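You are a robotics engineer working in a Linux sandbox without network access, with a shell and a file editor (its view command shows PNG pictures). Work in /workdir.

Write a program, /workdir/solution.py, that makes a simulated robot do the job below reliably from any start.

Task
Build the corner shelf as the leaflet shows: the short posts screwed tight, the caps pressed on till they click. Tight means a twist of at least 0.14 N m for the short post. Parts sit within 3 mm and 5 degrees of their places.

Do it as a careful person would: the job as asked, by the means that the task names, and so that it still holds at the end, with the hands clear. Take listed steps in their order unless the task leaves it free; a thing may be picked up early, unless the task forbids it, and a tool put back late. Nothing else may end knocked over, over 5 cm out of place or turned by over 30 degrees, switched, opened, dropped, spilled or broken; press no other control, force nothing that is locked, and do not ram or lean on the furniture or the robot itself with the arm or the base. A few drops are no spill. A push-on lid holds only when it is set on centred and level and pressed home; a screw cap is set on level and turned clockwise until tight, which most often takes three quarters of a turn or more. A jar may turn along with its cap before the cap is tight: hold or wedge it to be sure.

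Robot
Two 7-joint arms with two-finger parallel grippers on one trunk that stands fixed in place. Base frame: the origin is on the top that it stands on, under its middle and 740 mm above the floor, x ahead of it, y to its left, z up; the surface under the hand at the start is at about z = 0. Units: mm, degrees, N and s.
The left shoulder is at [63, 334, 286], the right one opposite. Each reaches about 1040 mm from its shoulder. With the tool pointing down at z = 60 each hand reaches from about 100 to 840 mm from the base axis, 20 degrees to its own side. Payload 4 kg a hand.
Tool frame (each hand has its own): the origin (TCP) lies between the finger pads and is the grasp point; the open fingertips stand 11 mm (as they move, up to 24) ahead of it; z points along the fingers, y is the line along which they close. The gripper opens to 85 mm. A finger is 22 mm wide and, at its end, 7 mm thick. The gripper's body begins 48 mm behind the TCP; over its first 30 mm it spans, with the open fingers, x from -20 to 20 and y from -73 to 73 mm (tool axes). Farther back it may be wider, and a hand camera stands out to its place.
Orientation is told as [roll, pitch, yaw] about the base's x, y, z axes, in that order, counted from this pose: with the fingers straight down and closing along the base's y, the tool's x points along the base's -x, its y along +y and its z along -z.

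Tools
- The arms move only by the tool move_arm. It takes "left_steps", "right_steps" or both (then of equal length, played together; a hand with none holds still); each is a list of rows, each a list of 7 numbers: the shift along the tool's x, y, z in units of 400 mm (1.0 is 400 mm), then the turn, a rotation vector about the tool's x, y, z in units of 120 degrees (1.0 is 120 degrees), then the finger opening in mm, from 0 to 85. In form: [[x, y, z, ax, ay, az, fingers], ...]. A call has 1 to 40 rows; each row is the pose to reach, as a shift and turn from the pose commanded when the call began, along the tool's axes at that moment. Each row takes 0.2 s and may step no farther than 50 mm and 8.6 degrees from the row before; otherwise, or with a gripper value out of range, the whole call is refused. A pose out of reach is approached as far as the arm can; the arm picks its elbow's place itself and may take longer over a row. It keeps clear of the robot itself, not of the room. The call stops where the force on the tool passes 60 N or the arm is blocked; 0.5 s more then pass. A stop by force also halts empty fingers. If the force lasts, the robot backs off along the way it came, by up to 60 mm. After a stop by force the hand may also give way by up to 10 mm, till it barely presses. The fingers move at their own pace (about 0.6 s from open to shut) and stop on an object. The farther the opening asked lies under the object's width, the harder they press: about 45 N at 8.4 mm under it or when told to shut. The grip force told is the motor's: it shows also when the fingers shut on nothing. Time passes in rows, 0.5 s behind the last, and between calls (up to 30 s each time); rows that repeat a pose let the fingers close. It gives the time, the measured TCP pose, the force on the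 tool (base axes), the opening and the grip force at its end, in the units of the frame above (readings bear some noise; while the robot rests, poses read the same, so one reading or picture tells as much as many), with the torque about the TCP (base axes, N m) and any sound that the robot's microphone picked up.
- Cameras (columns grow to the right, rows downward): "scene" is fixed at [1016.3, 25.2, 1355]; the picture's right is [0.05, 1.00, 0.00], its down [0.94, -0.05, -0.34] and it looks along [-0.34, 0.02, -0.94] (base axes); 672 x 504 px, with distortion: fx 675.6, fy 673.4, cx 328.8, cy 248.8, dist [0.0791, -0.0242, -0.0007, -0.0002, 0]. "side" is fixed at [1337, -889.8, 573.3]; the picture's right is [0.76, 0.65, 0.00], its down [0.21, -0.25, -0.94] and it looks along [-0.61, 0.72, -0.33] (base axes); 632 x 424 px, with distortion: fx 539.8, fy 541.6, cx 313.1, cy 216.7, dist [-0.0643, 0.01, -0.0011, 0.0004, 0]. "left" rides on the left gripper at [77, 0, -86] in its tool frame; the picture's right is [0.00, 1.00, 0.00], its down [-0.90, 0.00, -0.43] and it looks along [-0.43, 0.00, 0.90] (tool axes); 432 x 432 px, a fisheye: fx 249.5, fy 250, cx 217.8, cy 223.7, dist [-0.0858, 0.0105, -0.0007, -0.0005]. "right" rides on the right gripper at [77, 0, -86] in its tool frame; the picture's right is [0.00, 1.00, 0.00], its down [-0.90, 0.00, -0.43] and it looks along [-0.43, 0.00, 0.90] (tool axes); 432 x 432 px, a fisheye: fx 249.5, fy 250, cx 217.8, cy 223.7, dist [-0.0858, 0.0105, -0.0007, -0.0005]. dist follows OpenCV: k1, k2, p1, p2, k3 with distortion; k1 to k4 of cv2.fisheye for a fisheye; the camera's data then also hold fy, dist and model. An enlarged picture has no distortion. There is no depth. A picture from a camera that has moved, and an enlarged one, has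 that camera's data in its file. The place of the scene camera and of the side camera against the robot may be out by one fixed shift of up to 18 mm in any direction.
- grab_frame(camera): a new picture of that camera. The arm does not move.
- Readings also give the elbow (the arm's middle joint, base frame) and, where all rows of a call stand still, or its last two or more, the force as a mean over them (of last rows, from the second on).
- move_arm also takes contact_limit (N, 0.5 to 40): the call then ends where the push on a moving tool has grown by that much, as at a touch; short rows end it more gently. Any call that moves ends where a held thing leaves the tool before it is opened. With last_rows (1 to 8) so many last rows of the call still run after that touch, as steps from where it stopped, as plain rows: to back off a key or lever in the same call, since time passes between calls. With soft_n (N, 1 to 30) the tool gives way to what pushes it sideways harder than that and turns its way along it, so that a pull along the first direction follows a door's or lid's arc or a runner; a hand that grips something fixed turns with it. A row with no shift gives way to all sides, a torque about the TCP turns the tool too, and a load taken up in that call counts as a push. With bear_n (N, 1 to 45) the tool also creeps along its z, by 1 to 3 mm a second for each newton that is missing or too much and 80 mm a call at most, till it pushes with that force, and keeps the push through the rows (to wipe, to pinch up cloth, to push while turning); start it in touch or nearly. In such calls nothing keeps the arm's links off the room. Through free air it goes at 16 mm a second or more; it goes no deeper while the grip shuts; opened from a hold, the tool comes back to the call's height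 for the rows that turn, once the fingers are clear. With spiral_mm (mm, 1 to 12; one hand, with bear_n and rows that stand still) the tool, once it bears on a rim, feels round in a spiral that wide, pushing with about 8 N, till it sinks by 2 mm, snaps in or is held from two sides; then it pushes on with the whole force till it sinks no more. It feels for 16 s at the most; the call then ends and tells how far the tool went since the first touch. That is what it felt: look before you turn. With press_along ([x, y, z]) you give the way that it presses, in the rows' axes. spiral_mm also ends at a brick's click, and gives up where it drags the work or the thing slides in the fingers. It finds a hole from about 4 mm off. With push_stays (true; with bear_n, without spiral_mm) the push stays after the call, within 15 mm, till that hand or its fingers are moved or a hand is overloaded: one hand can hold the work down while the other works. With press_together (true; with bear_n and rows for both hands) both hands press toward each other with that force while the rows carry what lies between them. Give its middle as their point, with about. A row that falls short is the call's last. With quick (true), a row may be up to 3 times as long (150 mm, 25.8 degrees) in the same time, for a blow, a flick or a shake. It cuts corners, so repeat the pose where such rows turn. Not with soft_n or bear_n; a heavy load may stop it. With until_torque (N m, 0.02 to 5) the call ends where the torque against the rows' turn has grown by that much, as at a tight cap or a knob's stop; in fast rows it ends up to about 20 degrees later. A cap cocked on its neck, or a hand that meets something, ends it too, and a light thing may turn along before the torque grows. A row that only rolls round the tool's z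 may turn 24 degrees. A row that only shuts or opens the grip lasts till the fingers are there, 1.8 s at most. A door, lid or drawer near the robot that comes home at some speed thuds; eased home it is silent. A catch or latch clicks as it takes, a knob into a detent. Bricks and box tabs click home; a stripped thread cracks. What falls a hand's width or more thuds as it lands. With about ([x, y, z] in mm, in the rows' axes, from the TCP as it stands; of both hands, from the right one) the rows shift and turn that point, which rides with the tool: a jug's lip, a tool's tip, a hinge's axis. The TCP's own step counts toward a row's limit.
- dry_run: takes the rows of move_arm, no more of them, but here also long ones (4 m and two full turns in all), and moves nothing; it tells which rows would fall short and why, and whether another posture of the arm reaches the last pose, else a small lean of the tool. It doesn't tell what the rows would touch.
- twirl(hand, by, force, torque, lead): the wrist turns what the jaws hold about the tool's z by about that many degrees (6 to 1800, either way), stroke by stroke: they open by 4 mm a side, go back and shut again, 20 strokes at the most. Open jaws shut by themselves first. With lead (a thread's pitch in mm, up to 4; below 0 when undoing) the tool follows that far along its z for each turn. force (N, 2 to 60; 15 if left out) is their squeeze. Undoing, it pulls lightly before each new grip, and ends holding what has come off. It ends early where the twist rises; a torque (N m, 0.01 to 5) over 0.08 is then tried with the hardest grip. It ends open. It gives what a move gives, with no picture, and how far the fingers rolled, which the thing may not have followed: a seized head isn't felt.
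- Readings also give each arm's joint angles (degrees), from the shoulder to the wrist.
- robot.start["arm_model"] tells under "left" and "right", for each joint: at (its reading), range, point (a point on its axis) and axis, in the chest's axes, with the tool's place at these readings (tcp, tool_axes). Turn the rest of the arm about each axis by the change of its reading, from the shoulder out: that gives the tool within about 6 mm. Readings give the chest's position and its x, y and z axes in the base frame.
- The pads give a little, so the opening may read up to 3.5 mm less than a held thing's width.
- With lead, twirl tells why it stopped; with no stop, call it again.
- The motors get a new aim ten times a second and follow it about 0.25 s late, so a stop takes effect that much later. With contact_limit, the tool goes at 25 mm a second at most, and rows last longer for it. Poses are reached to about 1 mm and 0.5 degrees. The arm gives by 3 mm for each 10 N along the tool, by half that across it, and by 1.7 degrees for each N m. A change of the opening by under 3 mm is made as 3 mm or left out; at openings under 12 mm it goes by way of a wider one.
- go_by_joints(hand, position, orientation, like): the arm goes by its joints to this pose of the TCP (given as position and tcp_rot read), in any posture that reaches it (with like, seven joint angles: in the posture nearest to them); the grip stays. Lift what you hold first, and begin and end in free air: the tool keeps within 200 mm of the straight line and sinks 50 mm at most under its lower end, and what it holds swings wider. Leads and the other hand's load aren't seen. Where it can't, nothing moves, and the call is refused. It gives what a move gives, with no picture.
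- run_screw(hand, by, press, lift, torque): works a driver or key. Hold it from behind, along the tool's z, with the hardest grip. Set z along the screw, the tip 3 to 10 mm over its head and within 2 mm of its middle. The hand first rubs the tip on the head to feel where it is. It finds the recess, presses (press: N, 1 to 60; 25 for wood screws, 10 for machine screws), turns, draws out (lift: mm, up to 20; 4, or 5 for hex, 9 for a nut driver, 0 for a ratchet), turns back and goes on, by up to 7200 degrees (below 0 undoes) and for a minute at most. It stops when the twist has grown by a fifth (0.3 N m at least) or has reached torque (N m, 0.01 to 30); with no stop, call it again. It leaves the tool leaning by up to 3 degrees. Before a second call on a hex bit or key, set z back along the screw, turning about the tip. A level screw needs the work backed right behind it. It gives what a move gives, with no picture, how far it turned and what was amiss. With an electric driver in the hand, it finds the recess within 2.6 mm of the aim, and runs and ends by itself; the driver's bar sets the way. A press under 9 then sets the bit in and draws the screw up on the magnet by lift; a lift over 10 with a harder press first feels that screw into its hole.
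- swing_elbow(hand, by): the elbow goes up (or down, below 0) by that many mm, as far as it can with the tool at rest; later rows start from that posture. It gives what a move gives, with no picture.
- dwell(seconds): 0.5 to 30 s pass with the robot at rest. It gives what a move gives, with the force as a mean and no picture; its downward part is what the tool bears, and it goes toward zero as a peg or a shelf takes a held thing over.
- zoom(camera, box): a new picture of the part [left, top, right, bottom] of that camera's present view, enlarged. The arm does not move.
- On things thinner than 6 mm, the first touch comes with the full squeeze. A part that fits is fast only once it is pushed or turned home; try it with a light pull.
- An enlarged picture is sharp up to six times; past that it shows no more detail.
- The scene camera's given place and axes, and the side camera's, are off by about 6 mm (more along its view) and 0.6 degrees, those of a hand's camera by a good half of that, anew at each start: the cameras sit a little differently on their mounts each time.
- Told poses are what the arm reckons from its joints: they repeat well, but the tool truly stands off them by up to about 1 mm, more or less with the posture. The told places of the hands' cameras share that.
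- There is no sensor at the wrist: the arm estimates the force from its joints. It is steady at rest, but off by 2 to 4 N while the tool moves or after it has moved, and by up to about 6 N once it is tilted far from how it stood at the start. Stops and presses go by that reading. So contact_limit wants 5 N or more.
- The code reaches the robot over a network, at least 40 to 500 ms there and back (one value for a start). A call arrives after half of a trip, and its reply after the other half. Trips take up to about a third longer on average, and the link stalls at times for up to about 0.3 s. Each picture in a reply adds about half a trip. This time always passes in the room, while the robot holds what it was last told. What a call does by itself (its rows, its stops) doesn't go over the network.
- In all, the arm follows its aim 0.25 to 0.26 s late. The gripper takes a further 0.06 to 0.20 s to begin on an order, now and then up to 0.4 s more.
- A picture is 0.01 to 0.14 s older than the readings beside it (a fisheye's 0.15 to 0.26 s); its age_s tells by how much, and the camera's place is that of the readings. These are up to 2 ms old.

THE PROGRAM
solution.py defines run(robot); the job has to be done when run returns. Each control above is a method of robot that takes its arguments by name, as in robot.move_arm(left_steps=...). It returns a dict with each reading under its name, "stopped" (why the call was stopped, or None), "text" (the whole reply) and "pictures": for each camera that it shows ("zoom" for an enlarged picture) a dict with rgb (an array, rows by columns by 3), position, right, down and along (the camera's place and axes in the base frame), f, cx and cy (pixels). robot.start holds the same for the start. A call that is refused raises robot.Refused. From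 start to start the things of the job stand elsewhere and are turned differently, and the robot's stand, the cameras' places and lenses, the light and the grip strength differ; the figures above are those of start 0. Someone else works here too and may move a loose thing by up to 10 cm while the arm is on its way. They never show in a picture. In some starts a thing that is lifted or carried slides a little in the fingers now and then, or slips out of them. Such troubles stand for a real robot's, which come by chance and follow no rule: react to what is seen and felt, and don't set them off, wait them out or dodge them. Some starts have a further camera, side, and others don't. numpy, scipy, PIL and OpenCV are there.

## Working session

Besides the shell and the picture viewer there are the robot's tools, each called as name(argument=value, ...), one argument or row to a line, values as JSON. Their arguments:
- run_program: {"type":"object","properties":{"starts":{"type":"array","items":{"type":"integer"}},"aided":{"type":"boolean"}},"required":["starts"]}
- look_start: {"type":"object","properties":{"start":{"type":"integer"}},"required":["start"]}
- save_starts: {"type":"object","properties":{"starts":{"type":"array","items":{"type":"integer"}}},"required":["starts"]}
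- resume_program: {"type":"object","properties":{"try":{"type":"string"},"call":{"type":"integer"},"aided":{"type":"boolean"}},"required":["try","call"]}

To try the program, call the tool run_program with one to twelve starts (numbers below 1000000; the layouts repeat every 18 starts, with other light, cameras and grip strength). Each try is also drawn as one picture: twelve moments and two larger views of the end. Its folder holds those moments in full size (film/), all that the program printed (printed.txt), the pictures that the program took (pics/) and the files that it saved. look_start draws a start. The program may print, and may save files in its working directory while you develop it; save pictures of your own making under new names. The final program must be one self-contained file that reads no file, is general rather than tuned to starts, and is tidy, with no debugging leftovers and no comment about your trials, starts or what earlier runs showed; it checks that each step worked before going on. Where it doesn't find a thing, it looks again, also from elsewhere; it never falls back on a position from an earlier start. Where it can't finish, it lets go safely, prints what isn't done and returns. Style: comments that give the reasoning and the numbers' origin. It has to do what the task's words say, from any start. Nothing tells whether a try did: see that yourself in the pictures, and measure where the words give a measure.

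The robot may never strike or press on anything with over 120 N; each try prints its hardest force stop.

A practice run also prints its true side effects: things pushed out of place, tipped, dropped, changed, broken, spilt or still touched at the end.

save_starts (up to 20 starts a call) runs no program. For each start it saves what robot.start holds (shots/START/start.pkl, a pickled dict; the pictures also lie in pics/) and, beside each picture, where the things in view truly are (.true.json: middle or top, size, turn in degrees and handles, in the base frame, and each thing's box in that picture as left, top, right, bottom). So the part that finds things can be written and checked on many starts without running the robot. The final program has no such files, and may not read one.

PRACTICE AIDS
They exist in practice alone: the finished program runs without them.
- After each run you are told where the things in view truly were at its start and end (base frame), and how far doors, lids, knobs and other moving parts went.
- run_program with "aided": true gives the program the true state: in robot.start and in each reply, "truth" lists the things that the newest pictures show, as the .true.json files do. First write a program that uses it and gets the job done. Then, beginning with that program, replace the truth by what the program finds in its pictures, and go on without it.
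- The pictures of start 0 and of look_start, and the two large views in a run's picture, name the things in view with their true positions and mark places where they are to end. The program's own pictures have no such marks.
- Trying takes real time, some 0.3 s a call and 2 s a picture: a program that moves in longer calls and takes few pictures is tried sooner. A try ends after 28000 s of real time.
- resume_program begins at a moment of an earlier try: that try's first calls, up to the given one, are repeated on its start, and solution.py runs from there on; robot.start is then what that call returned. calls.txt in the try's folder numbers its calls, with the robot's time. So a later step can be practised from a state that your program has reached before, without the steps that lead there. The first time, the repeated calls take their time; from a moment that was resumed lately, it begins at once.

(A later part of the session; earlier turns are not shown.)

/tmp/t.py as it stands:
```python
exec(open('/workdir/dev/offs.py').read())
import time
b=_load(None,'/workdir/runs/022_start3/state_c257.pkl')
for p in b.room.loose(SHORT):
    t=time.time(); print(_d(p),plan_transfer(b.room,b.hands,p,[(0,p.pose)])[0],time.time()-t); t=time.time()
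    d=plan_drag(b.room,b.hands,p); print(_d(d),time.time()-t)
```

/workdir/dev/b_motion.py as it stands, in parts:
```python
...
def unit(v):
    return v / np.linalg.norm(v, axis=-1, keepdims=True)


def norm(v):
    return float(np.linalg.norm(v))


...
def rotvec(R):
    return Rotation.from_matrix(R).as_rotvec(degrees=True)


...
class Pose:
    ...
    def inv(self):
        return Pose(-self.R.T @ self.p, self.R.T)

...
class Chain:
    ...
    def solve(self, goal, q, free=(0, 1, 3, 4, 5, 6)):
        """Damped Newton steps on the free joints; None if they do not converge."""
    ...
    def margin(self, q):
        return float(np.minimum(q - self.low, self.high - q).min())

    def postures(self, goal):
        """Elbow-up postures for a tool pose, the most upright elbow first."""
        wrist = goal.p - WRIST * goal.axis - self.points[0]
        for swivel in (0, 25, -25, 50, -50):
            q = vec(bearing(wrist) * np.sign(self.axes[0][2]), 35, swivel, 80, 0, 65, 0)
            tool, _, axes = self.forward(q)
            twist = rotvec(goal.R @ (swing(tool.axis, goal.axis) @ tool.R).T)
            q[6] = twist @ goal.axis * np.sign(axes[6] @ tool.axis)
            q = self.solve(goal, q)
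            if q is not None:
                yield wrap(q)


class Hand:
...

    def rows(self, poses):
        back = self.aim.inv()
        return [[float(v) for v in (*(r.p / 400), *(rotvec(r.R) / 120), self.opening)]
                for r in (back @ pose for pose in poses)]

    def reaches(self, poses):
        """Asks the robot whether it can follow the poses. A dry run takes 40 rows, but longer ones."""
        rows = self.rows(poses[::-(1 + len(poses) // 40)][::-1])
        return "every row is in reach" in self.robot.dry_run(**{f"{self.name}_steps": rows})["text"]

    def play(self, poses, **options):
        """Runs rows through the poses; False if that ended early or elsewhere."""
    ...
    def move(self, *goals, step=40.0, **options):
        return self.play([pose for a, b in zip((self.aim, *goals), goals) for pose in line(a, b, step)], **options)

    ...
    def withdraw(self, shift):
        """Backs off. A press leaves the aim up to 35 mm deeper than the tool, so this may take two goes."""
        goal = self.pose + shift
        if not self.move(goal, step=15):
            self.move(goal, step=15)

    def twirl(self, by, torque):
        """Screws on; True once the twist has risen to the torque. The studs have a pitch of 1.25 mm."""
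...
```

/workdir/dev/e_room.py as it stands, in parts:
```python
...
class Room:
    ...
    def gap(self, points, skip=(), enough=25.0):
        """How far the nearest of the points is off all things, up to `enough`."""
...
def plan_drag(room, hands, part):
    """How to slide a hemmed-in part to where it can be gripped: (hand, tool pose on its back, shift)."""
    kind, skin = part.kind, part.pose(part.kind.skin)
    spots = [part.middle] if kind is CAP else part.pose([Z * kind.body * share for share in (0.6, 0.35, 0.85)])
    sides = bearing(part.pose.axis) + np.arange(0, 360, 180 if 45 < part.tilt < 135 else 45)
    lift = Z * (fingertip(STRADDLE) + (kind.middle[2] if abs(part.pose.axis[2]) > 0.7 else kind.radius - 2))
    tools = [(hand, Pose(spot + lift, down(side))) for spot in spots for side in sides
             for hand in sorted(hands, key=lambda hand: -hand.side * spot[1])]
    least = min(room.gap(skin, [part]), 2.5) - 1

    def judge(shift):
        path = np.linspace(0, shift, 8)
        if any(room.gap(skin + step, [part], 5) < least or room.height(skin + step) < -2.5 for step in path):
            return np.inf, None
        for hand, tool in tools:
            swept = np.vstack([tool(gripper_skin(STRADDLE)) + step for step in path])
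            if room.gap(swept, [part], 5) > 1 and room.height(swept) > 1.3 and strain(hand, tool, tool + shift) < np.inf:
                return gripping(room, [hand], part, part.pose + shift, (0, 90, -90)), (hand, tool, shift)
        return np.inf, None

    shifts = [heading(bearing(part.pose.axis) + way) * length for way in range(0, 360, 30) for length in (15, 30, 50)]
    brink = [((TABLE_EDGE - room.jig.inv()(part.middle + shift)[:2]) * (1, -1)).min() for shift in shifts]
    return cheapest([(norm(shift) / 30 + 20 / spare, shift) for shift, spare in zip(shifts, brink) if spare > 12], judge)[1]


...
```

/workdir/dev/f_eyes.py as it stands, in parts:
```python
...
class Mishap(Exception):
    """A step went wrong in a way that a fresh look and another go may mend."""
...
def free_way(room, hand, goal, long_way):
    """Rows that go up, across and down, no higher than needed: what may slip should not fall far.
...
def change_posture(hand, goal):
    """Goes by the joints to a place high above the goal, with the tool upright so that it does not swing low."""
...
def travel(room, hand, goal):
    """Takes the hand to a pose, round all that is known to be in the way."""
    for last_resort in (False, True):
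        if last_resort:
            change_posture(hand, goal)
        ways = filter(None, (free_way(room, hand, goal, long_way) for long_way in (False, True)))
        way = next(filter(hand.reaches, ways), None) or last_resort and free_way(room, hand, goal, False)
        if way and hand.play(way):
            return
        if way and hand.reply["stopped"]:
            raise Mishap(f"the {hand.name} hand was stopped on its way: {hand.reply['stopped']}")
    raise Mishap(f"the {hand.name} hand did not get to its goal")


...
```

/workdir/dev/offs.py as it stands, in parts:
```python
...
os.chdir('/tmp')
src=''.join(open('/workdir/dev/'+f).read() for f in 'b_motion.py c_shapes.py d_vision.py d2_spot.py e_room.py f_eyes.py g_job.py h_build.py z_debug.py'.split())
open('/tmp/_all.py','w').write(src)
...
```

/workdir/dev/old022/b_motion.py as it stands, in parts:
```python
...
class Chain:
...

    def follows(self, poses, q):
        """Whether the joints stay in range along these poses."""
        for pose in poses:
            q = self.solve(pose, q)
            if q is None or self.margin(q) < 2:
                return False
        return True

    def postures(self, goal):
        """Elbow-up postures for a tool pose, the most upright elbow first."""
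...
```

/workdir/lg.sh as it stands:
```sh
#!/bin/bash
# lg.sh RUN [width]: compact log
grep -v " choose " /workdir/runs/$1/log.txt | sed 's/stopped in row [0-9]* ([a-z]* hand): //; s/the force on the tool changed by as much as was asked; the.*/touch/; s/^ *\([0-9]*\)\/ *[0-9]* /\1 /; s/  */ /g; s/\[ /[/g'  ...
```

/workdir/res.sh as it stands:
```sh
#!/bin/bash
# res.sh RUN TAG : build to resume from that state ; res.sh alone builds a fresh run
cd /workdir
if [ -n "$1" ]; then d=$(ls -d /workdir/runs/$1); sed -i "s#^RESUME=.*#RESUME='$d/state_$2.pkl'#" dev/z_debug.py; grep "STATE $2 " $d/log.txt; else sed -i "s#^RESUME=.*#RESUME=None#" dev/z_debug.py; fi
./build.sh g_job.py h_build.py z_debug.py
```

```bash
cd /workdir && ./lg.sh 024_start3 200 | grep -v "SOUND\|twirl\|STATE\|let_go" | head -70
```

```text
558 === WORK 2 short post
572 inspect [[594. 52.8 14.9], 25] => [S[593.8 52.9 27.1] t90 b-46] #1 (14s)
572 drag_clear [S[593.8 52.9 27.1] t90 b-46] => RAISED (0s)
572 set_on [short post] => RAISED (27s)
572 TROUBLE Mishap('there is no room to grip a short post') 
590 survey_tiers [] => None [H[436.4 307.1 48. ] t1 b0, H[437. -204.2 49.8] t0 b0] #2 (5s)
590 clear_shelf [] => None (0s)
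601 review [left] => None c0.14 b0.79[366.3 -19.9 22.3] s0.59[391.8 6.8 32.8] s0.00 s0.00 #3 (12s)
620 inspect [[593.8 52.9 14.9], 45.00] => [S[594. 52.9 27. ] t90 b-46, S[565.3 45.5 26.8] t90 b-41] #4 (13s)
620 survey [short post] => None [L[600. 269.3 72. ] t0 b71, L[600. 398.9 72.1] t0 b-164, L[600.1 334.3 72.1] t0 b21, C[675.2 328.3 9.7] t0 b-171, C[524.2 413.3 24.5] t0 b-35, C[681.7 85.2 9.5] t0 b156
620 === WORK 2 short post
635 inspect [[594. 52.9 14.9], 25] => [S[594.2 52.9 26.9] t90 b-46] #5 (14s)
656 feel -14.0 went -9.6 True
660 play left {'bear_n': 6} 18 goal [625. 20.9 59.3] at [626. 20.9 59.1] F [-0.5 4.6 5.8] w 13.5 T [-5.7 2.5 1. ] stop: | 
662 drag_clear [S[628.6 16.9 26.9] t90 b-46] => None #6 (35s)
664 play left {} 9 goal [622.5 118.8 178.7] at [622.3 119.3 174.4] F [-0.5 2.5 -0.8] w 13.3 T [-2.2 -0.6 2. ] stop: | 
667 jump [P[597.3 128.4 400. ] lean0 cam-45] => None [19.9 41.7 -1.9 28. 1.3 110.4 24.2] (1s)
675 inspect [[628.6 16.9 14.9], 25] => [S[627.5 18.8 26.7] t90 b-46] #7 (15s)
693 approach [left, S[627.1 18.9 26.7] t90 b-46, P[636.8 9.1 45.9] lean0 cam-46, 37.20] => None s0.4 TRUE-s [0.9 0.1 0.3] t90 y-136.0 #8 (15s)
695 take [left P[636.3 9.1 46.1] lean0 cam-46 -> P[527.3 146.8 46.1] lean0 cam-135 open 37/37] => None (23.1, array([28. , 59.5, -2.9, 49.9, 2.8, 70.5, 15.7])) (20s)
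700 look_in_hand [left] => None st 0.73 0.73 wide 0.89 | t90->90 shift [-0.1 0.1 0. ] | TRUE-s [0. -0.1 -0. ] t90 y134.0 #9 (3s)
705 feel -12.0 went -7.9 True
708 set_down [left P[636.3 9.1 46.1] lean0 cam-46 -> P[527.3 146.8 46.1] lean0 cam-135 open 37/37] => None S[536.7 155.9 27.1] t90 b-135 (19s)
715 inspect [[536.7 155.9 14.9], 25] => [S[536.5 155.4 26.7] t90 b-135] #10 (9s)
718 NOREACH left 35 P[512.3 131.1 73.5] lean45 cam45 [4.4 48.8 -26.7 60. 20.2 75.5 106.7] left hand would fall short: row 23, 24, 25, 26, 27, 28, 29, 30, 31, 32, 33, 34, 35 (row 23: joint 6, 7 at its 
718 NOREACH left 35 P[512.3 131.1 73.5] lean45 cam45 [4.4 48.8 -26.7 60. 20.2 75.5 106.7] left hand would fall short: row 31, 32, 33, 34, 35 (row 31: joint 6, 7 at its end (1 is at the shoulder); shor
730 jump [P[512.3 131.1 400. ] lean0 cam45] => None [24. 25.6 0.9 56.4 -0.4 97.9 -68.6] (9s)
740 approach [left, S[536.5 154.8 26.7] t90 b-135, P[534.8 153.7 41.7] lean45 cam45, 37.20] => None s0.7 TRUE-s [-0.5 1.2 0.3] t90 y135.0 #11 (25s)
743 take [left P[534.4 152.4 41.2] lean45 cam46 -> P[494.2 -0.4 87.4] lean45 cam-150 open 37/37] => None (23.1, array([63.9, 49.3, 27.6, 104.3, 42.3, 38.1, -126.4])) (30s)
743 NOREACH left 29 P[494.2 -0.4 134.4] lean45 cam-150 [63.9 49.3 27.6 104.3 42.3 38.1 -126.4] left hand would fall short: row 24, 25, 26, 27, 28, 29 (row 24: joint 7 at its end (1 is at the shoulder)
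743 NOREACH left 31 P[494.2 -0.4 134.4] lean45 cam-150 [63.9 49.3 27.6 104.3 42.3 38.1 -126.4] left hand would fall short: row 29, 30, 31 (row 29: joint 7 at its end (1 is at the shoulder); short by 1
757 jump [P[494.2 -0.4 400. ] lean0 cam-150] => None [36.9 35.1 -0.8 40.3 0.6 104.6 112.2] (14s)
762 look_in_hand [left] => None st 0.73 0.73 wide 0.82 | t0->0 shift [-0.1 0.2 -0. ] | TRUE-s [-0.1 0.1 -0.3] t0 y-135.0 #12 (3s)
770 feel -46.0 went -30.6 True
771 sound_out [left, short post, P[494.7 0.3 83. ] lean45 cam-150] => 0.38 peg s0.96[507.4 8.1 31.9]TRUE-s [-0.4 -0.1 99.1] t0 y-135.0 (15s)
777 feel -18.0 went -9.9 True
779 set_on [short post] => None (222s)
788 approach [left, S[507. 7.5 84.9] t0 b0, P[507.4 8.1 108.5] lean0 cam-150, 37.20] => None s0.6 TRUE-s [1. 0.5 0.1] t0 y-134.0 #13 (9s)
932 review [left] => None s0.68[506.9 7.1 37.9] b0.79[363.5 -20.6 22.1] s0.49[389.7 5.5 32.8] s0.44[504.5 5.6 31.6] s0.00 #14 (10s)
932 === WORK 3 short post
944 inspect [[565.3 45.5 14.9], 25] => [S[566.3 46.7 26.5] t90 b-43] #15 (11s)
965 approach [right, S[567.1 48.2 26.5] t90 b-43, P[566.5 46.5 43.5] lean37 cam137, 37.20] => None s0.6 TRUE-s [-0.1 -1.2 0.5] t90 y-133.0 #16 (18s)
968 take [right P[566.9 47.7 43.2] lean37 cam137 -> P[403.9 112. 85.1] lean53 cam-30 open 37/37] => None (23.1, array([19.8, 69.4, -5.1, 39.7, -28.1, 88. , 120. ])) (23s)
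978 look_in_hand [right] => None st 0.72 0.72 wide 0.91 | t0->0 shift [-0. -0.1 -0.1] | TRUE-s [0.9 -1.2 -0.5] t0 y45.0 #17 (3s)
986 feel -46.0 went -30.6 True
987 sound_out [right, short post, P[403.5 113.4 79.7] lean53 cam-30] => 0.38 peg s0.87[388.1 122.2 31.9]TRUE-s [1.9 -2.2 100.1] t0 y45.0 (12s)
992 feel -18.0 went -9.4 True
994 set_on [short post] => None (80s)
1005 approach [right, S[388.8 121.4 84.9] t0 b0, P[388.1 122.2 108.5] lean0 cam-30, 37.20] => None s0.8 TRUE-s [1.2 -0.4 0.1] t0 y45.0 #18 (10s)
1149 review [right] => None s0.85[389.5 121.3 37.9] b0.88[366.4 -21.3 22.4] s0.65[392.1 4.9 32.1] s0.60[508.1 5.6 32.3] s0.75[391.9 119.6 33.5] #19 (11s)
1149 === WORK 4 holed tier
1149 square_up [] => None (0s)
1157 review [right] => None s0.75[391.9 119.6 33.5] b0.87[366.3 -21.1 22.1] s0.65[392. 5. 32.3] s0.62[507.3 5.7 31.8] s0.80[391.7 119.7 33.1] #20 (11s)
1166 inspect_tier [[437. -204.2 49.8], [41.5 21.5]] => H[437. -202.3 49.1] t1 b0 #21 (10s)
1180 approach [right, H[436.9 -203.4 49.2] t1 b0, P[436.9 -272.2 75. ] lean1 cam0, 19.00] => None h0.7 TRUE-h [13.1 13.4 3.8] t0 y90.0 #22 (13s)
1182 take [right P[438.4 -273.1 76.6] lean0 cam0 -> P[438.2 -18.5 138.3] lean0 cam0 open 19/19] => None (4.7, array([17.8, 25.2, 12.8, 115.3, -8.7, 40.2, 0.7])) (18s)
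1187 look_in_hand [right] => None st 0.59 0.58 wide 0.64 | t0->0 shift [-0.1 -0.1 -0.1] | TRUE-h [0.2 0.3 0. ] t0 y90.0 #23 (5s)
1197 feel -34.0 went -31.3 True
1198 look_in_hand [right] => None st 0.58 0.63 wide 0.65 | t0->0 shift [0. -0. 0.] | TRUE-h [0.9 -0.2 0. ] t0 y90.0 #24 (7s)
1211 review [right] => None h0.48[367.2 -20.9 93.7] h0.83[366.6 -20.7 101.6] l0.00 l0.00 l0.00 #25 (10s)
1211 === WORK 5 long post
1226 inspect [[600. 398.9 14.9], 25] => [L[600.3 399.1 72.1] t0 b4] #26 (14s)
1242 approach [left, L[599.7 399.8 72.1] t0 b4, P[600.3 399.1 92.3] lean0 cam-140, 37.80] => None l0.8 TRUE-l [0.3 0.2 -0.1] t0 y90.0 #27 (13s)
1244 take [left P[598.5 399.9 91.8] lean0 cam-140 -> P[392.5 5.4 188.5] lean0 cam-180 open 38/38] => None (23.7, array([26.2, 57.6, 71.3, 81.7, -54.6, 79.4, -173.6])) (17s)
1251 look_in_hand [left] => None st 0.76 0.76 wide 0.79 | t0->0 shift [0. 0.1 0.9] | TRUE-l [-0.1 0.2 -1.8] t0 y50.0 #28 (2s)
1259 feel -51.0 went -34.6 True
1260 sound_out [left, long post, P[392.2 4.7 186.7] lean0 cam-180] => 1.36 peg s0.63[391.8 4.8 111.4]TRUE-s [0.2 -0.8 -31.4] t0 y-14.0 (12s)
1266 feel -23.0 went -20.1 True
1269 set_on [long post] => None (71s)
1269 NOREACH left 7 P[514.6 -24.2 345.8] lean0 cam180 [88.2 54.8 95.6 90.2 -55. 95.1 -175.1] left hand would fall short: row 4, 5, 6, 7 (row 4: joint 6, 7 at its end (1 is at the shoulder); short by 2
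```

```bash
cd /workdir/dev && cat > /tmp/ed.py <<'E'
def sub(f,a,b):
    s=open(f).read(); assert s.count(a)==1,(f,a,s.count(a)); open(f,'w').write(s.replace(a,b))
def between(f,a,b,new):
    s=open(f).read(); i=s.index(a); j=s.index(b,i) if b else len(s); open(f,'w').write(s[:i]+new+s[j:])
E
python3 - <<'E'
exec(open('/tmp/ed.py').read())
sub('b_motion.py','    def postures(','''    def follows(self, poses, q):
        """Whether the joints stay in range along these poses without the elbow swinging out."""
        for pose in poses:
            q = self.solve(pose, q)
            if q is None or self.margin(q) < 2:
                return False
        return True

    def postures(''')
between('b_motion.py','    def rows(self, poses):','    def reaches(','''    def rows(self, poses):
        rows, last = [], np.zeros(3)
        for step in (self.aim.inv() @ pose for pose in poses):
            # Past half a turn the rotation vector has to grow on instead of flipping over.
            plain = rotvec(step.R)
            last = plain if norm(plain - last) < 180 else plain - 360 * unit(plain)
            rows.append([float(v) for v in (*(step.p / 400), *(last / 120), self.opening)])
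        return rows

''')
sub('b_motion.py','''        if not self.move(goal, step=15):
            self.move(goal, step=15)
''','''        if not self.move(goal, step=15):
            self.move(goal, step=15)
        self.aim = self.pose
''')
between('f_eyes.py','    for last_resort in (False, True):','    raise Mishap(f"the {hand.name} hand did not get','''    for attempt in range(3):
        ways = [way for way in (free_way(room, hand, goal, long_way) for long_way in (False, True)) if way]
        # The robot would sooner contort its arm than let the last joint run out, so the easy way round comes first.
        ways.sort(key=lambda way: not hand.chain.follows(way, hand.joints))
        way = next(filter(hand.reaches, ways), None)
        if way is None and attempt == 0:
            change_posture(hand, goal)
        elif ways and hand.play(way or ways[0]):
            return
        elif hand.reply["stopped"]:
            raise Mishap(f"the {hand.name} hand was stopped on its way: {hand.reply['stopped']}")
''')
sub('e_room.py','''    least = min(room.gap(skin, [part]), 2.5) - 1

    def judge(shift):''','''    least = min(room.gap(skin, [part]), 1) - 2

    def judge(shift):''')
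sub('e_room.py','for way in range(0, 360, 30) for length in (15, 30, 50)]','for way in range(0, 360, 15) for length in (15, 30, 50, 70)]')
E
cd ..; ./res.sh; ./lg.sh 024_start3 170 | grep  "NOREACH\|jump\|TROUBLE\|play" | tail -n +9 | head -20;  python3 /tmp/t.py
```

```text
743 NOREACH left 31 P[494.2 -0.4 134.4] lean45 cam-150 [63.9 49.3 27.6 104.3 42.3 38.1 -126.4] left hand would fall short: row 29, 30, 31 (row 29: joint 7 at its end (1 i
757 jump [P[494.2 -0.4 400. ] lean0 cam-150] => None [36.9 35.1 -0.8 40.3 0.6 104.6 112.2] (14s)
1269 NOREACH left 7 P[514.6 -24.2 345.8] lean0 cam180 [88.2 54.8 95.6 90.2 -55. 95.1 -175.1] left hand would fall short: row 4, 5, 6, 7 (row 4: joint 6, 7 at its end (1 i
1269 NOREACH left 49 P[514.6 -24.2 345.8] lean0 cam180 [88.2 54.8 95.6 90.2 -55. 95.1 -175.1] left hand would fall short: row 2, 3, 4, 5, 6, 7, 8, 9, 10, 11, 12, 13, 24, 
1271 play left {} 7 goal [392.7 5.2 400. ] at [392.4 5.5 352.6] F [1.3 2.3 -1. ] w 38.0 T [-2.9 1.8 -0.1] stop: | left hand out of reach, approached as far as the arm can
1288 jump [P[511.6 -21.9 400. ] lean0 cam180] => None [43.4 41.2 20.8 29.7 -14.6 110.4 147.1] (13s)
1302 NOREACH left 7 P[699.7 326. 178.7] lean0 cam135 [-21. 63.4 -81.7 72.7 62.4 90.4 175.3] left hand would fall short: row 3, 4, 5, 6, 7 (row 3: joint 6, 7 at its end (1
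1302 NOREACH left 49 P[699.7 326. 178.7] lean0 cam135 [-21. 63.4 -81.7 72.7 62.4 90.4 175.3] left hand would fall short: row 2, 3, 4, 5, 6, 7, 8, 9, 10, 11, 12, 13, 24, 2
1304 play left {} 8 goal [606.2 232.5 400. ] at [604.5 232.4 302.5] F [2.7 0.2 -0.8] w 38.0 T [0.1 3.4 -0.8] stop: | left hand out of reach, approached as far as the arm 
1321 jump [P[635.6 326.9 400. ] lean0 cam135] => None [1.9 41.8 6.9 27.7 -5. 110.7 -133.3] (12s)
1365 NOREACH left 5 P[515. -25. 345.8] lean0 cam180 [70.1 62.7 96.1 70.7 -65.4 103.9 -174.8] left hand would fall short: row 2, 3, 4, 5 (row 2: joint 6, 7 at its end (1 i
1365 NOREACH left 49 P[515. -25. 345.8] lean0 cam180 [70.1 62.7 96.1 70.7 -65.4 103.9 -174.8] left hand would fall short: row 13, 14, 15, 16, 17, 18, 19, 20, 21, 22, 23, 
1366 play left {} 7 goal [506.5 5. 400. ] at [505.4 5.8 295.6] F [0.9 0.6 -0.9] w 38.0 T [0.5 1.8 -0.4] stop: | left hand out of reach, approached as far as the arm can: 
1383 jump [P[511.4 -22.2 400. ] lean0 cam180] => None [34.6 41.9 -13. 28.4 9.4 110.3 138.8] (12s)
1580 play left {'bear_n': 12} 5 goal [392.9 4.1 258.8] at [392.9 3.7 258.4] F [2. 1.5 11.9] w 0.0 T [-1.2 3.2 1.3] stop: | 
1582 play left {'bear_n': 20} 5 goal [392.9 4.1 258.8] at [393.6 2.8 257.1] F [0.4 2.2 20.6] w 0.0 T [-1. 3.5 0.3] stop: | heard: snap
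1583 play left {} 4 goal [393.6 2.8 302.1] at [392.8 2.9 289. ] F [2.4 2.1 -0.5] w 0.0 T [-2.5 4.4 -1.2] stop: | 
1624 NOREACH left 16 P[507.9 5.5 291.4] lean0 cam-89 [26.7 52.1 64.1 100.5 -52.6 63.4 -166.7] left hand would fall short: row 7, 8, 9, 10, 11, 12, 13, 14, 15, 16 (row 7: 
1624 NOREACH left 44 P[507.9 5.5 291.4] lean0 cam-89 [26.7 52.1 64.1 100.5 -52.6 63.4 -166.7] left hand would fall short: row 14, 15, 16, 17, 18, 19, 20, 21, 22 (row 14: 
1640 jump [P[507.9 5.5 400. ] lean0 cam-89] => None [36.3 36.5 1.3 37.7 -0.8 105.8 53.6] (16s)
S[594.   52.8  26.5] t90 b-46 inf 3.343048334121704
[left, P[590.1  56.8  60.6] lean0 cam-46, [ 34.7 -36.    0. ]] 2.398542642593384
S[565.3  45.6  26.6] t90 b-41 inf 3.879503011703491
[left, P[561.1  49.1  60.7] lean0 cam-41, [ -2.8 -14.7   0. ]] 2.007286310195923
```

```bash
cd /workdir/dev && python3 - <<'E'
exec(open('/tmp/ed.py').read())
sub('b_motion.py','plain - 360 * unit(plain)','plain * (1 - 360 / max(norm(plain), 1e-6))')
sub('b_motion.py','''        return "every row is in reach" in self.robot.dry_run(**{f"{self.name}_steps": rows})["text"]
''','''        with contextlib.suppress(self.robot.Refused):
            return "every row is in reach" in self.robot.dry_run(**{f"{self.name}_steps": rows})["text"]
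        return False
''')
E
cd ..; ./res.sh
```

```text
(no output)
```

run_program(
  starts=[0,3,9,12,13,14,15,16,17,6],
  aided=true,
)

```text
start 0: the program ran to its end; ended at 1563 s after 887 calls; force stops 0; side effects: none; picture: runs/025_start0/film.png
truly, at the start (base frame, mm): holed tier middle [450.0, -190.0, 53.0], turned 90.0 degrees; holed tier middle [450.0, 320.0, 53.0], turned 90.0 degrees; long post middle [600.0, 270.0, 72.0], turned 90.0 degrees; long post middle [600.0, 335.0, 72.0], turned 90.0 degrees; long post middle [600.0, 400.0, 72.0], turned 90.0 degrees; short post middle [465.0, -302.0, 27.0], turned 127.0 degrees; post cap middle [628.0, 197.0, 24.0], turned -46.0 degrees; short post middle [533.0, -339.0, 27.0], turned -96.0 degrees; post cap middle [566.0, 90.0, 24.0], turned 53.0 degrees; short post middle [659.0, -60.0, 27.0], turned 14.0 degrees; post cap middle [474.0, 190.0, 24.0], turned 154.0 degrees; seat cover middle [288.0, 669.0, 58.0], its own corners [[418.0, 786.0, 59.0], [170.0, 791.0, 59.0], [163.0, 559.0, 59.0], [411.0, 554.0, 59.0]], 100% lying open; stool seat board middle [290.0, 670.0, 49.0], turned 180.0 degrees; studded bottom tier middle [450.0, 65.0, 32.0], turned 90.0 degrees
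truly, at the end (base frame, mm): holed tier middle [451.0, 65.0, 219.0], turned 90.0 degrees; holed tier middle [452.0, 65.0, 115.0], turned 90.0 degrees; long post middle [392.0, 121.0, 168.0], turned 67.0 degrees; long post middle [507.0, 6.0, 168.0], turned 55.0 degrees; long post middle [391.0, 6.0, 168.0], turned 45.0 degrees; short post middle [392.0, 122.0, 80.0], turned -74.0 degrees; post cap middle [391.0, 6.0, 225.0], turned -30.0 degrees; short post middle [506.0, 6.0, 80.0], turned -90.0 degrees; post cap middle [392.0, 121.0, 225.0], turned -105.0 degrees; short post middle [391.0, 7.0, 80.0], turned -9.0 degrees; post cap middle [507.0, 6.0, 225.0], turned 163.0 degrees; seat cover middle [288.0, 669.0, 58.0], its own corners [[418.0, 786.0, 59.0], [170.0, 791.0, 59.0], [163.0, 559.0, 59.0], [411.0, 554.0, 59.0]], 100% lying open; stool seat board middle [290.0, 670.0, 49.0], turned 180.0 degrees
truly, parts that move: first panel cam turns from 0 (shut) to 170 (open) degrees: -0 at the start, -0 to -0 on the way, -0 at the end; island right top drawer slides from 0 (shut) to 351 (open) mm: 0 at the start, 0 to 0 on the way, 0 at the end

start 3: the program ran to its end; ended at 1492 s after 824 calls; force stops 0; side effects: none; picture: runs/025_start3/film.png
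truly, at the start (base frame, mm): holed tier middle [450.0, -190.0, 53.0], turned 90.0 degrees; holed tier middle [450.0, 320.0, 53.0], turned 90.0 degrees; long post middle [600.0, 270.0, 72.0], turned 90.0 degrees; long post middle [600.0, 335.0, 72.0], turned 90.0 degrees; long post middle [600.0, 400.0, 72.0], turned 90.0 degrees; short post middle [594.0, 53.0, 27.0], turned -137.0 degrees; post cap middle [682.0, 86.0, 9.0], turned 13.0 degrees; short post middle [520.0, -325.0, 27.0], turned -135.0 degrees; post cap middle [675.0, 329.0, 9.0], turned 130.0 degrees; short post middle [624.0, -363.0, 18.0], turned -59.0 degrees; post cap middle [524.0, 414.0, 24.0], turned -75.0 degrees; corner shelf leaflet middle [184.0, 53.0, 133.0], turned 92.0 degrees; studded bottom tier middle [450.0, 65.0, 32.0], turned 90.0 degrees; corner shelf kit board middle [495.0, 65.0, 20.0], turned 90.0 degrees; seat cover middle [289.0, 669.0, 58.0], its own corners [[418.0, 786.0, 59.0], [170.0, 791.0, 59.0], [163.0, 558.0, 59.0], [411.0, 554.0, 59.0]], 100% lying open; stool seat board middle [290.0, 670.0, 49.0], turned 180.0 degrees
truly, at the end (base frame, mm): holed tier middle [451.0, 65.0, 115.0], turned 90.0 degrees; holed tier middle [451.0, 65.0, 219.0], turned 90.0 degrees; long post middle [391.0, 121.0, 168.0], turned 66.0 degrees; long post middle [507.0, 6.0, 168.0], turned 50.0 degrees; long post middle [391.0, 6.0, 168.0], turned 54.0 degrees; short post middle [391.0, 122.0, 80.0], turned 45.0 degrees; post cap middle [391.0, 121.0, 225.0], turned 0.0 degrees; short post middle [391.0, 7.0, 80.0], turned -14.0 degrees; post cap middle [391.0, 6.0, 225.0], turned 154.0 degrees; short post middle [506.0, 7.0, 80.0], turned -104.0 degrees; post cap middle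 [507.0, 6.0, 225.0], turned -31.0 degrees; seat cover middle [289.0, 669.0, 58.0], its own corners [[418.0, 786.0, 59.0], [170.0, 791.0, 59.0], [163.0, 558.0, 59.0], [411.0, 554.0, 59.0]], 100% lying open; stool seat board middle [290.0, 670.0, 49.0], turned 180.0 degrees
truly, parts that move: island right top drawer slides from 0 (shut) to 351 (open) mm: 0 at the start, 0 to 0 on the way, 0 at the end; first panel cam turns from 0 (shut) to 170 (open) degrees: -0 at the start, -0 to -0 on the way, -0 at the end

start 9: the program ran to its end; ended at 1484 s after 813 calls; force stops 0; side effects: none; picture: runs/025_start9/film.png
truly, at the start (base frame, mm): holed tier middle [450.0, -190.0, 53.0], turned 90.0 degrees; holed tier middle [450.0, 320.0, 53.0], turned 90.0 degrees; long post middle [600.0, 270.0, 72.0], turned 90.0 degrees; long post middle [600.0, 335.0, 72.0], turned 90.0 degrees; long post middle [600.0, 400.0, 72.0], turned 90.0 degrees; short post middle [608.0, -22.0, 27.0], turned 158.0 degrees; post cap middle [669.0, 65.0, 15.0], turned -46.0 degrees; short post middle [682.0, -272.0, 16.0], turned -65.0 degrees; post cap middle [555.0, 230.0, 24.0], turned 54.0 degrees; short post middle [571.0, -92.0, 27.0], turned 102.0 degrees; post cap middle [645.0, -172.0, 24.0], turned 35.0 degrees; studded bottom tier middle [450.0, 65.0, 32.0], turned 90.0 degrees; corner shelf kit board middle [495.0, 65.0, 20.0], turned 90.0 degrees; corner shelf leaflet middle [172.0, 55.0, 133.0], turned 89.0 degrees
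truly, at the end (base frame, mm): holed tier middle [450.0, 64.0, 219.0], turned 90.0 degrees; holed tier middle [450.0, 65.0, 115.0], turned 91.0 degrees; long post middle [506.0, 6.0, 168.0], turned 46.0 degrees; long post middle [391.0, 120.0, 168.0], turned 50.0 degrees; long post middle [391.0, 5.0, 168.0], turned 53.0 degrees; short post middle [391.0, 120.0, 80.0], turned 137.0 degrees; post cap middle [391.0, 120.0, 225.0], turned -44.0 degrees; short post middle [391.0, 5.0, 80.0], turned -27.0 degrees; post cap middle [391.0, 5.0, 225.0], turned -146.0 degrees; short post middle [506.0, 6.0, 80.0], turned -83.0 degrees; post cap middle [506.0, 6.0, 225.0], turned 75.0 degrees; seat cover middle [289.0, 669.0, 58.0], its own corners [[418.0, 786.0, 59.0], [170.0, 791.0, 59.0], [163.0, 558.0, 59.0], [411.0, 554.0, 59.0]], 100% lying open; stool seat board middle [290.0, 670.0, 49.0], turned 180.0 degrees
truly, parts that move: island right top drawer slides from 0 (shut) to 351 (open) mm: 0 at the start, 0 to 0 on the way, 0 at the end

start 12: the program ran to its end; ended at 1512 s after 839 calls; force stops 0; side effects: none; picture: runs/025_start12/film.png
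truly, at the start (base frame, mm): holed tier middle [400.0, -240.0, 53.0], turned 90.0 degrees; holed tier middle [400.0, 270.0, 53.0], turned 90.0 degrees; long post middle [550.0, 220.0, 72.0], turned 90.0 degrees; long post middle [550.0, 285.0, 72.0], turned 90.0 degrees; long post middle [550.0, 350.0, 72.0], turned 90.0 degrees; short post middle [404.0, -110.0, 27.0], turned 112.0 degrees; post cap middle [628.0, 241.0, 9.0], turned -75.0 degrees; short post middle [632.0, -341.0, 15.0], turned 60.0 degrees; post cap middle [532.0, -186.0, 24.0], turned -140.0 degrees; short post middle [581.0, -92.0, 27.0], turned -56.0 degrees; post cap middle [446.0, -132.0, 24.0], turned 2.0 degrees; studded bottom tier middle [400.0, 15.0, 32.0], turned 90.0 degrees; corner shelf kit board middle [445.0, 15.0, 20.0], turned 90.0 degrees; corner shelf leaflet middle [160.0, 15.0, 133.0], turned 90.0 degrees
truly, at the end (base frame, mm): holed tier middle [402.0, 14.0, 219.0], turned 91.0 degrees; holed tier middle [401.0, 14.0, 115.0], turned 91.0 degrees; long post middle [342.0, 69.0, 168.0], turned 63.0 degrees; long post middle [458.0, -45.0, 168.0], turned 47.0 degrees; long post middle [343.0, -45.0, 168.0], turned 49.0 degrees; short post middle [342.0, 70.0, 80.0], turned -74.0 degrees; post cap middle [343.0, -45.0, 225.0], turned -61.0 degrees; short post middle [343.0, -45.0, 80.0], turned -1.0 degrees; post cap middle [458.0, -45.0, 225.0], turned 167.0 degrees; short post middle [458.0, -44.0, 80.0], turned -54.0 degrees; post cap middle [342.0, 69.0, 225.0], turned -104.0 degrees; seat cover middle [238.0, 619.0, 58.0], its own corners [[368.0, 736.0, 59.0], [120.0, 741.0, 59.0], [113.0, 509.0, 59.0], [361.0, 504.0, 59.0]], 100% lying open; stool seat board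 middle [240.0, 620.0, 49.0], turned 180.0 degrees
truly, parts that move: island right top drawer slides from 0 (shut) to 351 (open) mm: 0 at the start, 0 to 0 on the way, 0 at the end

start 13: the program ran to its end; ended at 1498 s after 835 calls; force stops 0; side effects: none; picture: runs/025_start13/film.png
truly, at the start (base frame, mm): holed tier middle [450.0, -190.0, 53.0], turned 90.0 degrees; holed tier middle [450.0, 320.0, 53.0], turned 90.0 degrees; long post middle [600.0, 270.0, 72.0], turned 90.0 degrees; long post middle [600.0, 335.0, 72.0], turned 90.0 degrees; long post middle [600.0, 400.0, 72.0], turned 90.0 degrees; short post middle [535.0, -322.0, 27.0], turned -158.0 degrees; post cap middle [683.0, -130.0, 9.0], turned -172.0 degrees; short post middle [635.0, 30.0, 27.0], turned 81.0 degrees; post cap middle [638.0, -254.0, 24.0], turned 24.0 degrees; short post middle [590.0, -363.0, 12.0], turned 15.0 degrees; post cap middle [574.0, -164.0, 24.0], turned 29.0 degrees; studded bottom tier middle [450.0, 65.0, 32.0], turned 90.0 degrees; corner shelf kit board middle [495.0, 65.0, 20.0], turned 90.0 degrees; corner shelf leaflet middle [185.0, 45.0, 133.0], turned 88.0 degrees
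truly, at the end (base frame, mm): holed tier middle [452.0, 65.0, 115.0], turned 90.0 degrees; holed tier middle [452.0, 66.0, 219.0], turned 90.0 degrees; long post middle [392.0, 122.0, 168.0], turned 56.0 degrees; long post middle [508.0, 7.0, 168.0], turned 54.0 degrees; long post middle [393.0, 6.0, 168.0], turned 54.0 degrees; short post middle [392.0, 121.0, 80.0], turned 45.0 degrees; post cap middle [508.0, 7.0, 225.0], turned 129.0 degrees; short post middle [393.0, 6.0, 80.0], turned 31.0 degrees; post cap middle [393.0, 6.0, 225.0], turned 139.0 degrees; short post middle [508.0, 7.0, 80.0], turned 136.0 degrees; post cap middle [392.0, 122.0, 225.0], turned -16.0 degrees; seat cover middle [289.0, 669.0, 58.0], its own corners [[418.0, 786.0, 59.0], [170.0, 791.0, 59.0], [163.0, 558.0, 59.0], [411.0, 554.0, 59.0]], 100% lying open; stool seat board middle [290.0, 670.0, 49.0], turned 180.0 degrees
truly, parts that move: island right top drawer slides from 0 (shut) to 351 (open) mm: 0 at the start, 0 to 0 on the way, 0 at the end

start 14: the program ran to its end; ended at 1702 s after 866 calls; force stops 0; side effects: none; picture: runs/025_start14/film.png
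truly, at the start (base frame, mm): holed tier middle [450.0, -190.0, 53.0], turned 90.0 degrees; holed tier middle [450.0, 320.0, 53.0], turned 90.0 degrees; long post middle [600.0, 270.0, 72.0], turned 90.0 degrees; long post middle [600.0, 335.0, 72.0], turned 90.0 degrees; long post middle [600.0, 400.0, 72.0], turned 90.0 degrees; short post middle [641.0, -308.0, 27.0], turned 149.0 degrees; post cap middle [685.0, -191.0, 9.0], turned 24.0 degrees; short post middle [576.0, -166.0, 27.0], turned 48.0 degrees; post cap middle [569.0, 165.0, 24.0], turned 7.0 degrees; short post middle [550.0, -321.0, 27.0], turned 113.0 degrees; post cap middle [616.0, 174.0, 24.0], turned 81.0 degrees; studded bottom tier middle [450.0, 65.0, 32.0], turned 90.0 degrees; corner shelf kit board middle [495.0, 65.0, 20.0], turned 90.0 degrees; corner shelf leaflet middle [168.0, 21.0, 133.0], turned 89.0 degrees
truly, at the end (base frame, mm): holed tier middle [450.0, 65.0, 219.0], turned 89.0 degrees; holed tier middle [450.0, 65.0, 115.0], turned 89.0 degrees; long post middle [505.0, 5.0, 168.0], turned 55.0 degrees; long post middle [390.0, 6.0, 168.0], turned 51.0 degrees; long post middle [391.0, 121.0, 168.0], turned 52.0 degrees; short post middle [390.0, 6.0, 80.0], turned -15.0 degrees; post cap middle [391.0, 121.0, 225.0], turned -16.0 degrees; short post middle [505.0, 5.0, 80.0], turned -135.0 degrees; post cap middle [505.0, 5.0, 225.0], turned 29.0 degrees; short post middle [391.0, 121.0, 80.0], turned 139.0 degrees; post cap middle [390.0, 6.0, 225.0], turned 89.0 degrees; seat cover middle [289.0, 669.0, 58.0], its own corners [[418.0, 786.0, 59.0], [170.0, 791.0, 59.0], [163.0, 558.0, 59.0], [411.0, 554.0, 59.0]], 100% lying open; stool seat board middle [290.0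, 670.0, 49.0], turned 180.0 degrees
truly, parts that move: island right top drawer slides from 0 (shut) to 351 (open) mm: 0 at the start, 0 to 0 on the way, 0 at the end

start 15: the program ran to its end; ended at 2245 s after 1501 calls; force stops 0; side effects: none; picture: runs/025_start15/film.png
truly, at the start (base frame, mm): holed tier middle [450.0, -190.0, 53.0], turned 90.0 degrees; holed tier middle [450.0, 320.0, 53.0], turned 90.0 degrees; long post middle [600.0, 270.0, 72.0], turned 90.0 degrees; long post middle [600.0, 335.0, 72.0], turned 90.0 degrees; long post middle [600.0, 400.0, 72.0], turned 90.0 degrees; short post middle [565.0, -267.0, 27.0], turned 47.0 degrees; post cap middle [579.0, 20.0, 24.0], turned 166.0 degrees; short post middle [568.0, -381.0, 12.0], turned -87.0 degrees; post cap middle [697.0, 53.0, 9.0], turned -101.0 degrees; short post middle [629.0, -139.0, 27.0], turned -129.0 degrees; post cap middle [641.0, 152.0, 24.0], turned 6.0 degrees; studded bottom tier middle [450.0, 65.0, 32.0], turned 90.0 degrees; corner shelf kit board middle [495.0, 65.0, 20.0], turned 90.0 degrees; corner shelf leaflet middle [195.0, 55.0, 133.0], turned 89.0 degrees
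truly, at the end (base frame, mm): holed tier middle [450.0, 65.0, 219.0], turned 91.0 degrees; holed tier middle [450.0, 64.0, 115.0], turned 91.0 degrees; long post middle [507.0, 7.0, 168.0], turned 55.0 degrees; long post middle [392.0, 5.0, 168.0], turned 50.0 degrees; long post middle [390.0, 120.0, 168.0], turned 51.0 degrees; short post middle [390.0, 120.0, 80.0], turned -74.0 degrees; post cap middle [392.0, 5.0, 225.0], turned 31.0 degrees; short post middle [507.0, 7.0, 80.0], turned 131.0 degrees; post cap middle [507.0, 7.0, 225.0], turned -89.0 degrees; short post middle [392.0, 5.0, 80.0], turned -28.0 degrees; post cap middle [390.0, 120.0, 225.0], turned -6.0 degrees; seat cover middle [289.0, 669.0, 58.0], its own corners [[418.0, 786.0, 59.0], [170.0, 791.0, 59.0], [163.0, 558.0, 59.0], [411.0, 554.0, 59.0]], 100% lying open; stool seat board middle [290.0, 670.0, 49.0], turned 180.0 degrees
truly, parts that move: island right top drawer slides from 0 (shut) to 351 (open) mm: 0 at the start, 0 to 0 on the way, 0 at the end

start 16: the program ran to its end; ended at 1616 s after 819 calls; force stops 0; side effects: none; picture: runs/025_start16/film.png
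truly, at the start (base frame, mm): holed tier middle [450.0, -190.0, 53.0], turned 90.0 degrees; holed tier middle [450.0, 320.0, 53.0], turned 90.0 degrees; long post middle [600.0, 270.0, 72.0], turned 90.0 degrees; long post middle [600.0, 335.0, 72.0], turned 90.0 degrees; long post middle [600.0, 400.0, 72.0], turned 90.0 degrees; short post middle [640.0, -58.0, 27.0], turned -119.0 degrees; post cap middle [548.0, -104.0, 24.0], turned 96.0 degrees; short post middle [564.0, 32.0, 27.0], turned 155.0 degrees; post cap middle [498.0, -123.0, 24.0], turned 64.0 degrees; short post middle [694.0, 77.0, 12.0], turned -24.0 degrees; post cap middle [484.0, 428.0, 24.0], turned 40.0 degrees; studded bottom tier middle [450.0, 65.0, 32.0], turned 90.0 degrees; corner shelf kit board middle [495.0, 65.0, 20.0], turned 90.0 degrees; corner shelf leaflet middle [190.0, 53.0, 133.0], turned 89.0 degrees
truly, at the end (base frame, mm): holed tier middle [450.0, 65.0, 115.0], turned 90.0 degrees; holed tier middle [450.0, 65.0, 219.0], turned 91.0 degrees; long post middle [506.0, 6.0, 168.0], turned 64.0 degrees; long post middle [391.0, 5.0, 168.0], turned 50.0 degrees; long post middle [390.0, 121.0, 168.0], turned 49.0 degrees; short post middle [391.0, 6.0, 80.0], turned -29.0 degrees; post cap middle [506.0, 6.0, 225.0], turned -164.0 degrees; short post middle [390.0, 121.0, 80.0], turned -14.0 degrees; post cap middle [391.0, 5.0, 225.0], turned 94.0 degrees; short post middle [506.0, 6.0, 80.0], turned -15.0 degrees; post cap middle [390.0, 121.0, 225.0], turned -46.0 degrees; seat cover middle [289.0, 669.0, 58.0], its own corners [[418.0, 786.0, 59.0], [170.0, 791.0, 59.0], [163.0, 558.0, 59.0], [411.0, 554.0, 59.0]], 100% lying open; stool seat board middle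 [290.0, 670.0, 49.0], turned 180.0 degrees
truly, parts that move: island right top drawer slides from 0 (shut) to 351 (open) mm: 0 at the start, 0 to 0 on the way, 0 at the end

start 17: the program ran to its end; ended at 1496 s after 799 calls; force stops 0; side effects: none; picture: runs/025_start17/film.png
truly, at the start (base frame, mm): holed tier middle [450.0, -190.0, 53.0], turned 90.0 degrees; holed tier middle [450.0, 320.0, 53.0], turned 90.0 degrees; long post middle [600.0, 270.0, 72.0], turned 90.0 degrees; long post middle [600.0, 335.0, 72.0], turned 90.0 degrees; long post middle [600.0, 400.0, 72.0], turned 90.0 degrees; short post middle [582.0, 18.0, 27.0], turned -168.0 degrees; post cap middle [545.0, -132.0, 24.0], turned 6.0 degrees; short post middle [685.0, -319.0, 15.0], turned -55.0 degrees; post cap middle [576.0, -69.0, 24.0], turned 124.0 degrees; short post middle [646.0, -31.0, 27.0], turned 131.0 degrees; post cap middle [548.0, 426.0, 24.0], turned 163.0 degrees; studded bottom tier middle [450.0, 65.0, 32.0], turned 90.0 degrees; corner shelf leaflet middle [200.0, 62.0, 133.0], turned 91.0 degrees; corner shelf kit board middle [495.0, 65.0, 20.0], turned 90.0 degrees
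truly, at the end (base frame, mm): holed tier middle [451.0, 66.0, 219.0], turned 90.0 degrees; holed tier middle [451.0, 65.0, 115.0], turned 90.0 degrees; long post middle [391.0, 122.0, 168.0], turned 60.0 degrees; long post middle [507.0, 7.0, 168.0], turned 47.0 degrees; long post middle [392.0, 6.0, 168.0], turned 42.0 degrees; short post middle [391.0, 121.0, 80.0], turned 60.0 degrees; post cap middle [507.0, 7.0, 225.0], turned 46.0 degrees; short post middle [392.0, 6.0, 80.0], turned -15.0 degrees; post cap middle [391.0, 122.0, 225.0], turned 46.0 degrees; short post middle [507.0, 7.0, 80.0], turned -119.0 degrees; post cap middle [392.0, 6.0, 225.0], turned 136.0 degrees; seat cover middle [288.0, 669.0, 58.0], its own corners [[418.0, 786.0, 59.0], [170.0, 791.0, 59.0], [163.0, 559.0, 59.0], [411.0, 554.0, 59.0]], 100% lying open; stool seat board middle [290.0, 670.0, 49.0], turned 180.0 degrees
truly, parts that move: first panel cam turns from 0 (shut) to 170 (open) degrees: -0 at the start, -0 to -0 on the way, -0 at the end

start 6: the program ran to its end; ended at 1533 s after 906 calls; force stops 0; side effects: none; picture: runs/025_start6/film.png
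truly, at the start (base frame, mm): holed tier middle [450.0, -290.0, 53.0], turned 90.0 degrees; holed tier middle [450.0, 220.0, 53.0], turned 90.0 degrees; long post middle [600.0, 170.0, 72.0], turned 90.0 degrees; long post middle [600.0, 235.0, 72.0], turned 90.0 degrees; long post middle [600.0, 300.0, 72.0], turned 90.0 degrees; short post middle [683.0, -201.0, 15.0], turned -57.0 degrees; post cap middle [535.0, -393.0, 24.0], turned -132.0 degrees; short post middle [646.0, -428.0, 27.0], turned 88.0 degrees; post cap middle [685.0, -105.0, 9.0], turned -160.0 degrees; short post middle [562.0, -163.0, 27.0], turned 142.0 degrees; post cap middle [554.0, 167.0, 24.0], turned -52.0 degrees; seat cover middle [289.0, 569.0, 58.0], its own corners [[418.0, 686.0, 59.0], [170.0, 691.0, 59.0], [163.0, 458.0, 59.0], [411.0, 454.0, 59.0]], 100% lying open; stool seat board middle [290.0, 570.0, 49.0], turned 180.0 degrees; cordless stapler middle [322.0, 840.0, 67.0], turned -177.0 degrees; cordless stapler trigger middle [320.0, 821.0, 67.0], slid to -0.0 (shut 0.0, open 7.0); studded bottom tier middle [450.0, -35.0, 32.0], turned 90.0 degrees
truly, at the end (base frame, mm): holed tier middle [450.0, -34.0, 219.0], turned 89.0 degrees; holed tier middle [450.0, -34.0, 115.0], turned 89.0 degrees; long post middle [505.0, -93.0, 168.0], turned -180.0 degrees; long post middle [391.0, 23.0, 168.0], turned 70.0 degrees; long post middle [390.0, -92.0, 168.0], turned 44.0 degrees; short post middle [390.0, -92.0, 80.0], turned 61.0 degrees; post cap middle [390.0, -92.0, 225.0], turned -150.0 degrees; short post middle [391.0, 23.0, 80.0], turned -15.0 degrees; post cap middle [391.0, 23.0, 225.0], turned 64.0 degrees; short post middle [505.0, -93.0, 80.0], turned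 -97.0 degrees; post cap middle [505.0, -93.0, 225.0], turned -164.0 degrees; seat cover middle [289.0, 569.0, 58.0], its own corners [[418.0, 686.0, 59.0], [170.0, 691.0, 59.0], [163.0, 458.0, 59.0], [411.0, 454.0, 59.0]], 100% lying open; stool seat board middle [290.0, 570.0, 49.0], turned 180.0 degrees
truly, parts that move: cordless stapler trigger slides from 0 (shut) to 7 (open) mm: -0 at the start, -0 to -0 on the way, -0 at the end; island right top drawer slides from 0 (shut) to 351 (open) mm: 0 at the start, 0 to 0 on the way, 0 at the end
```

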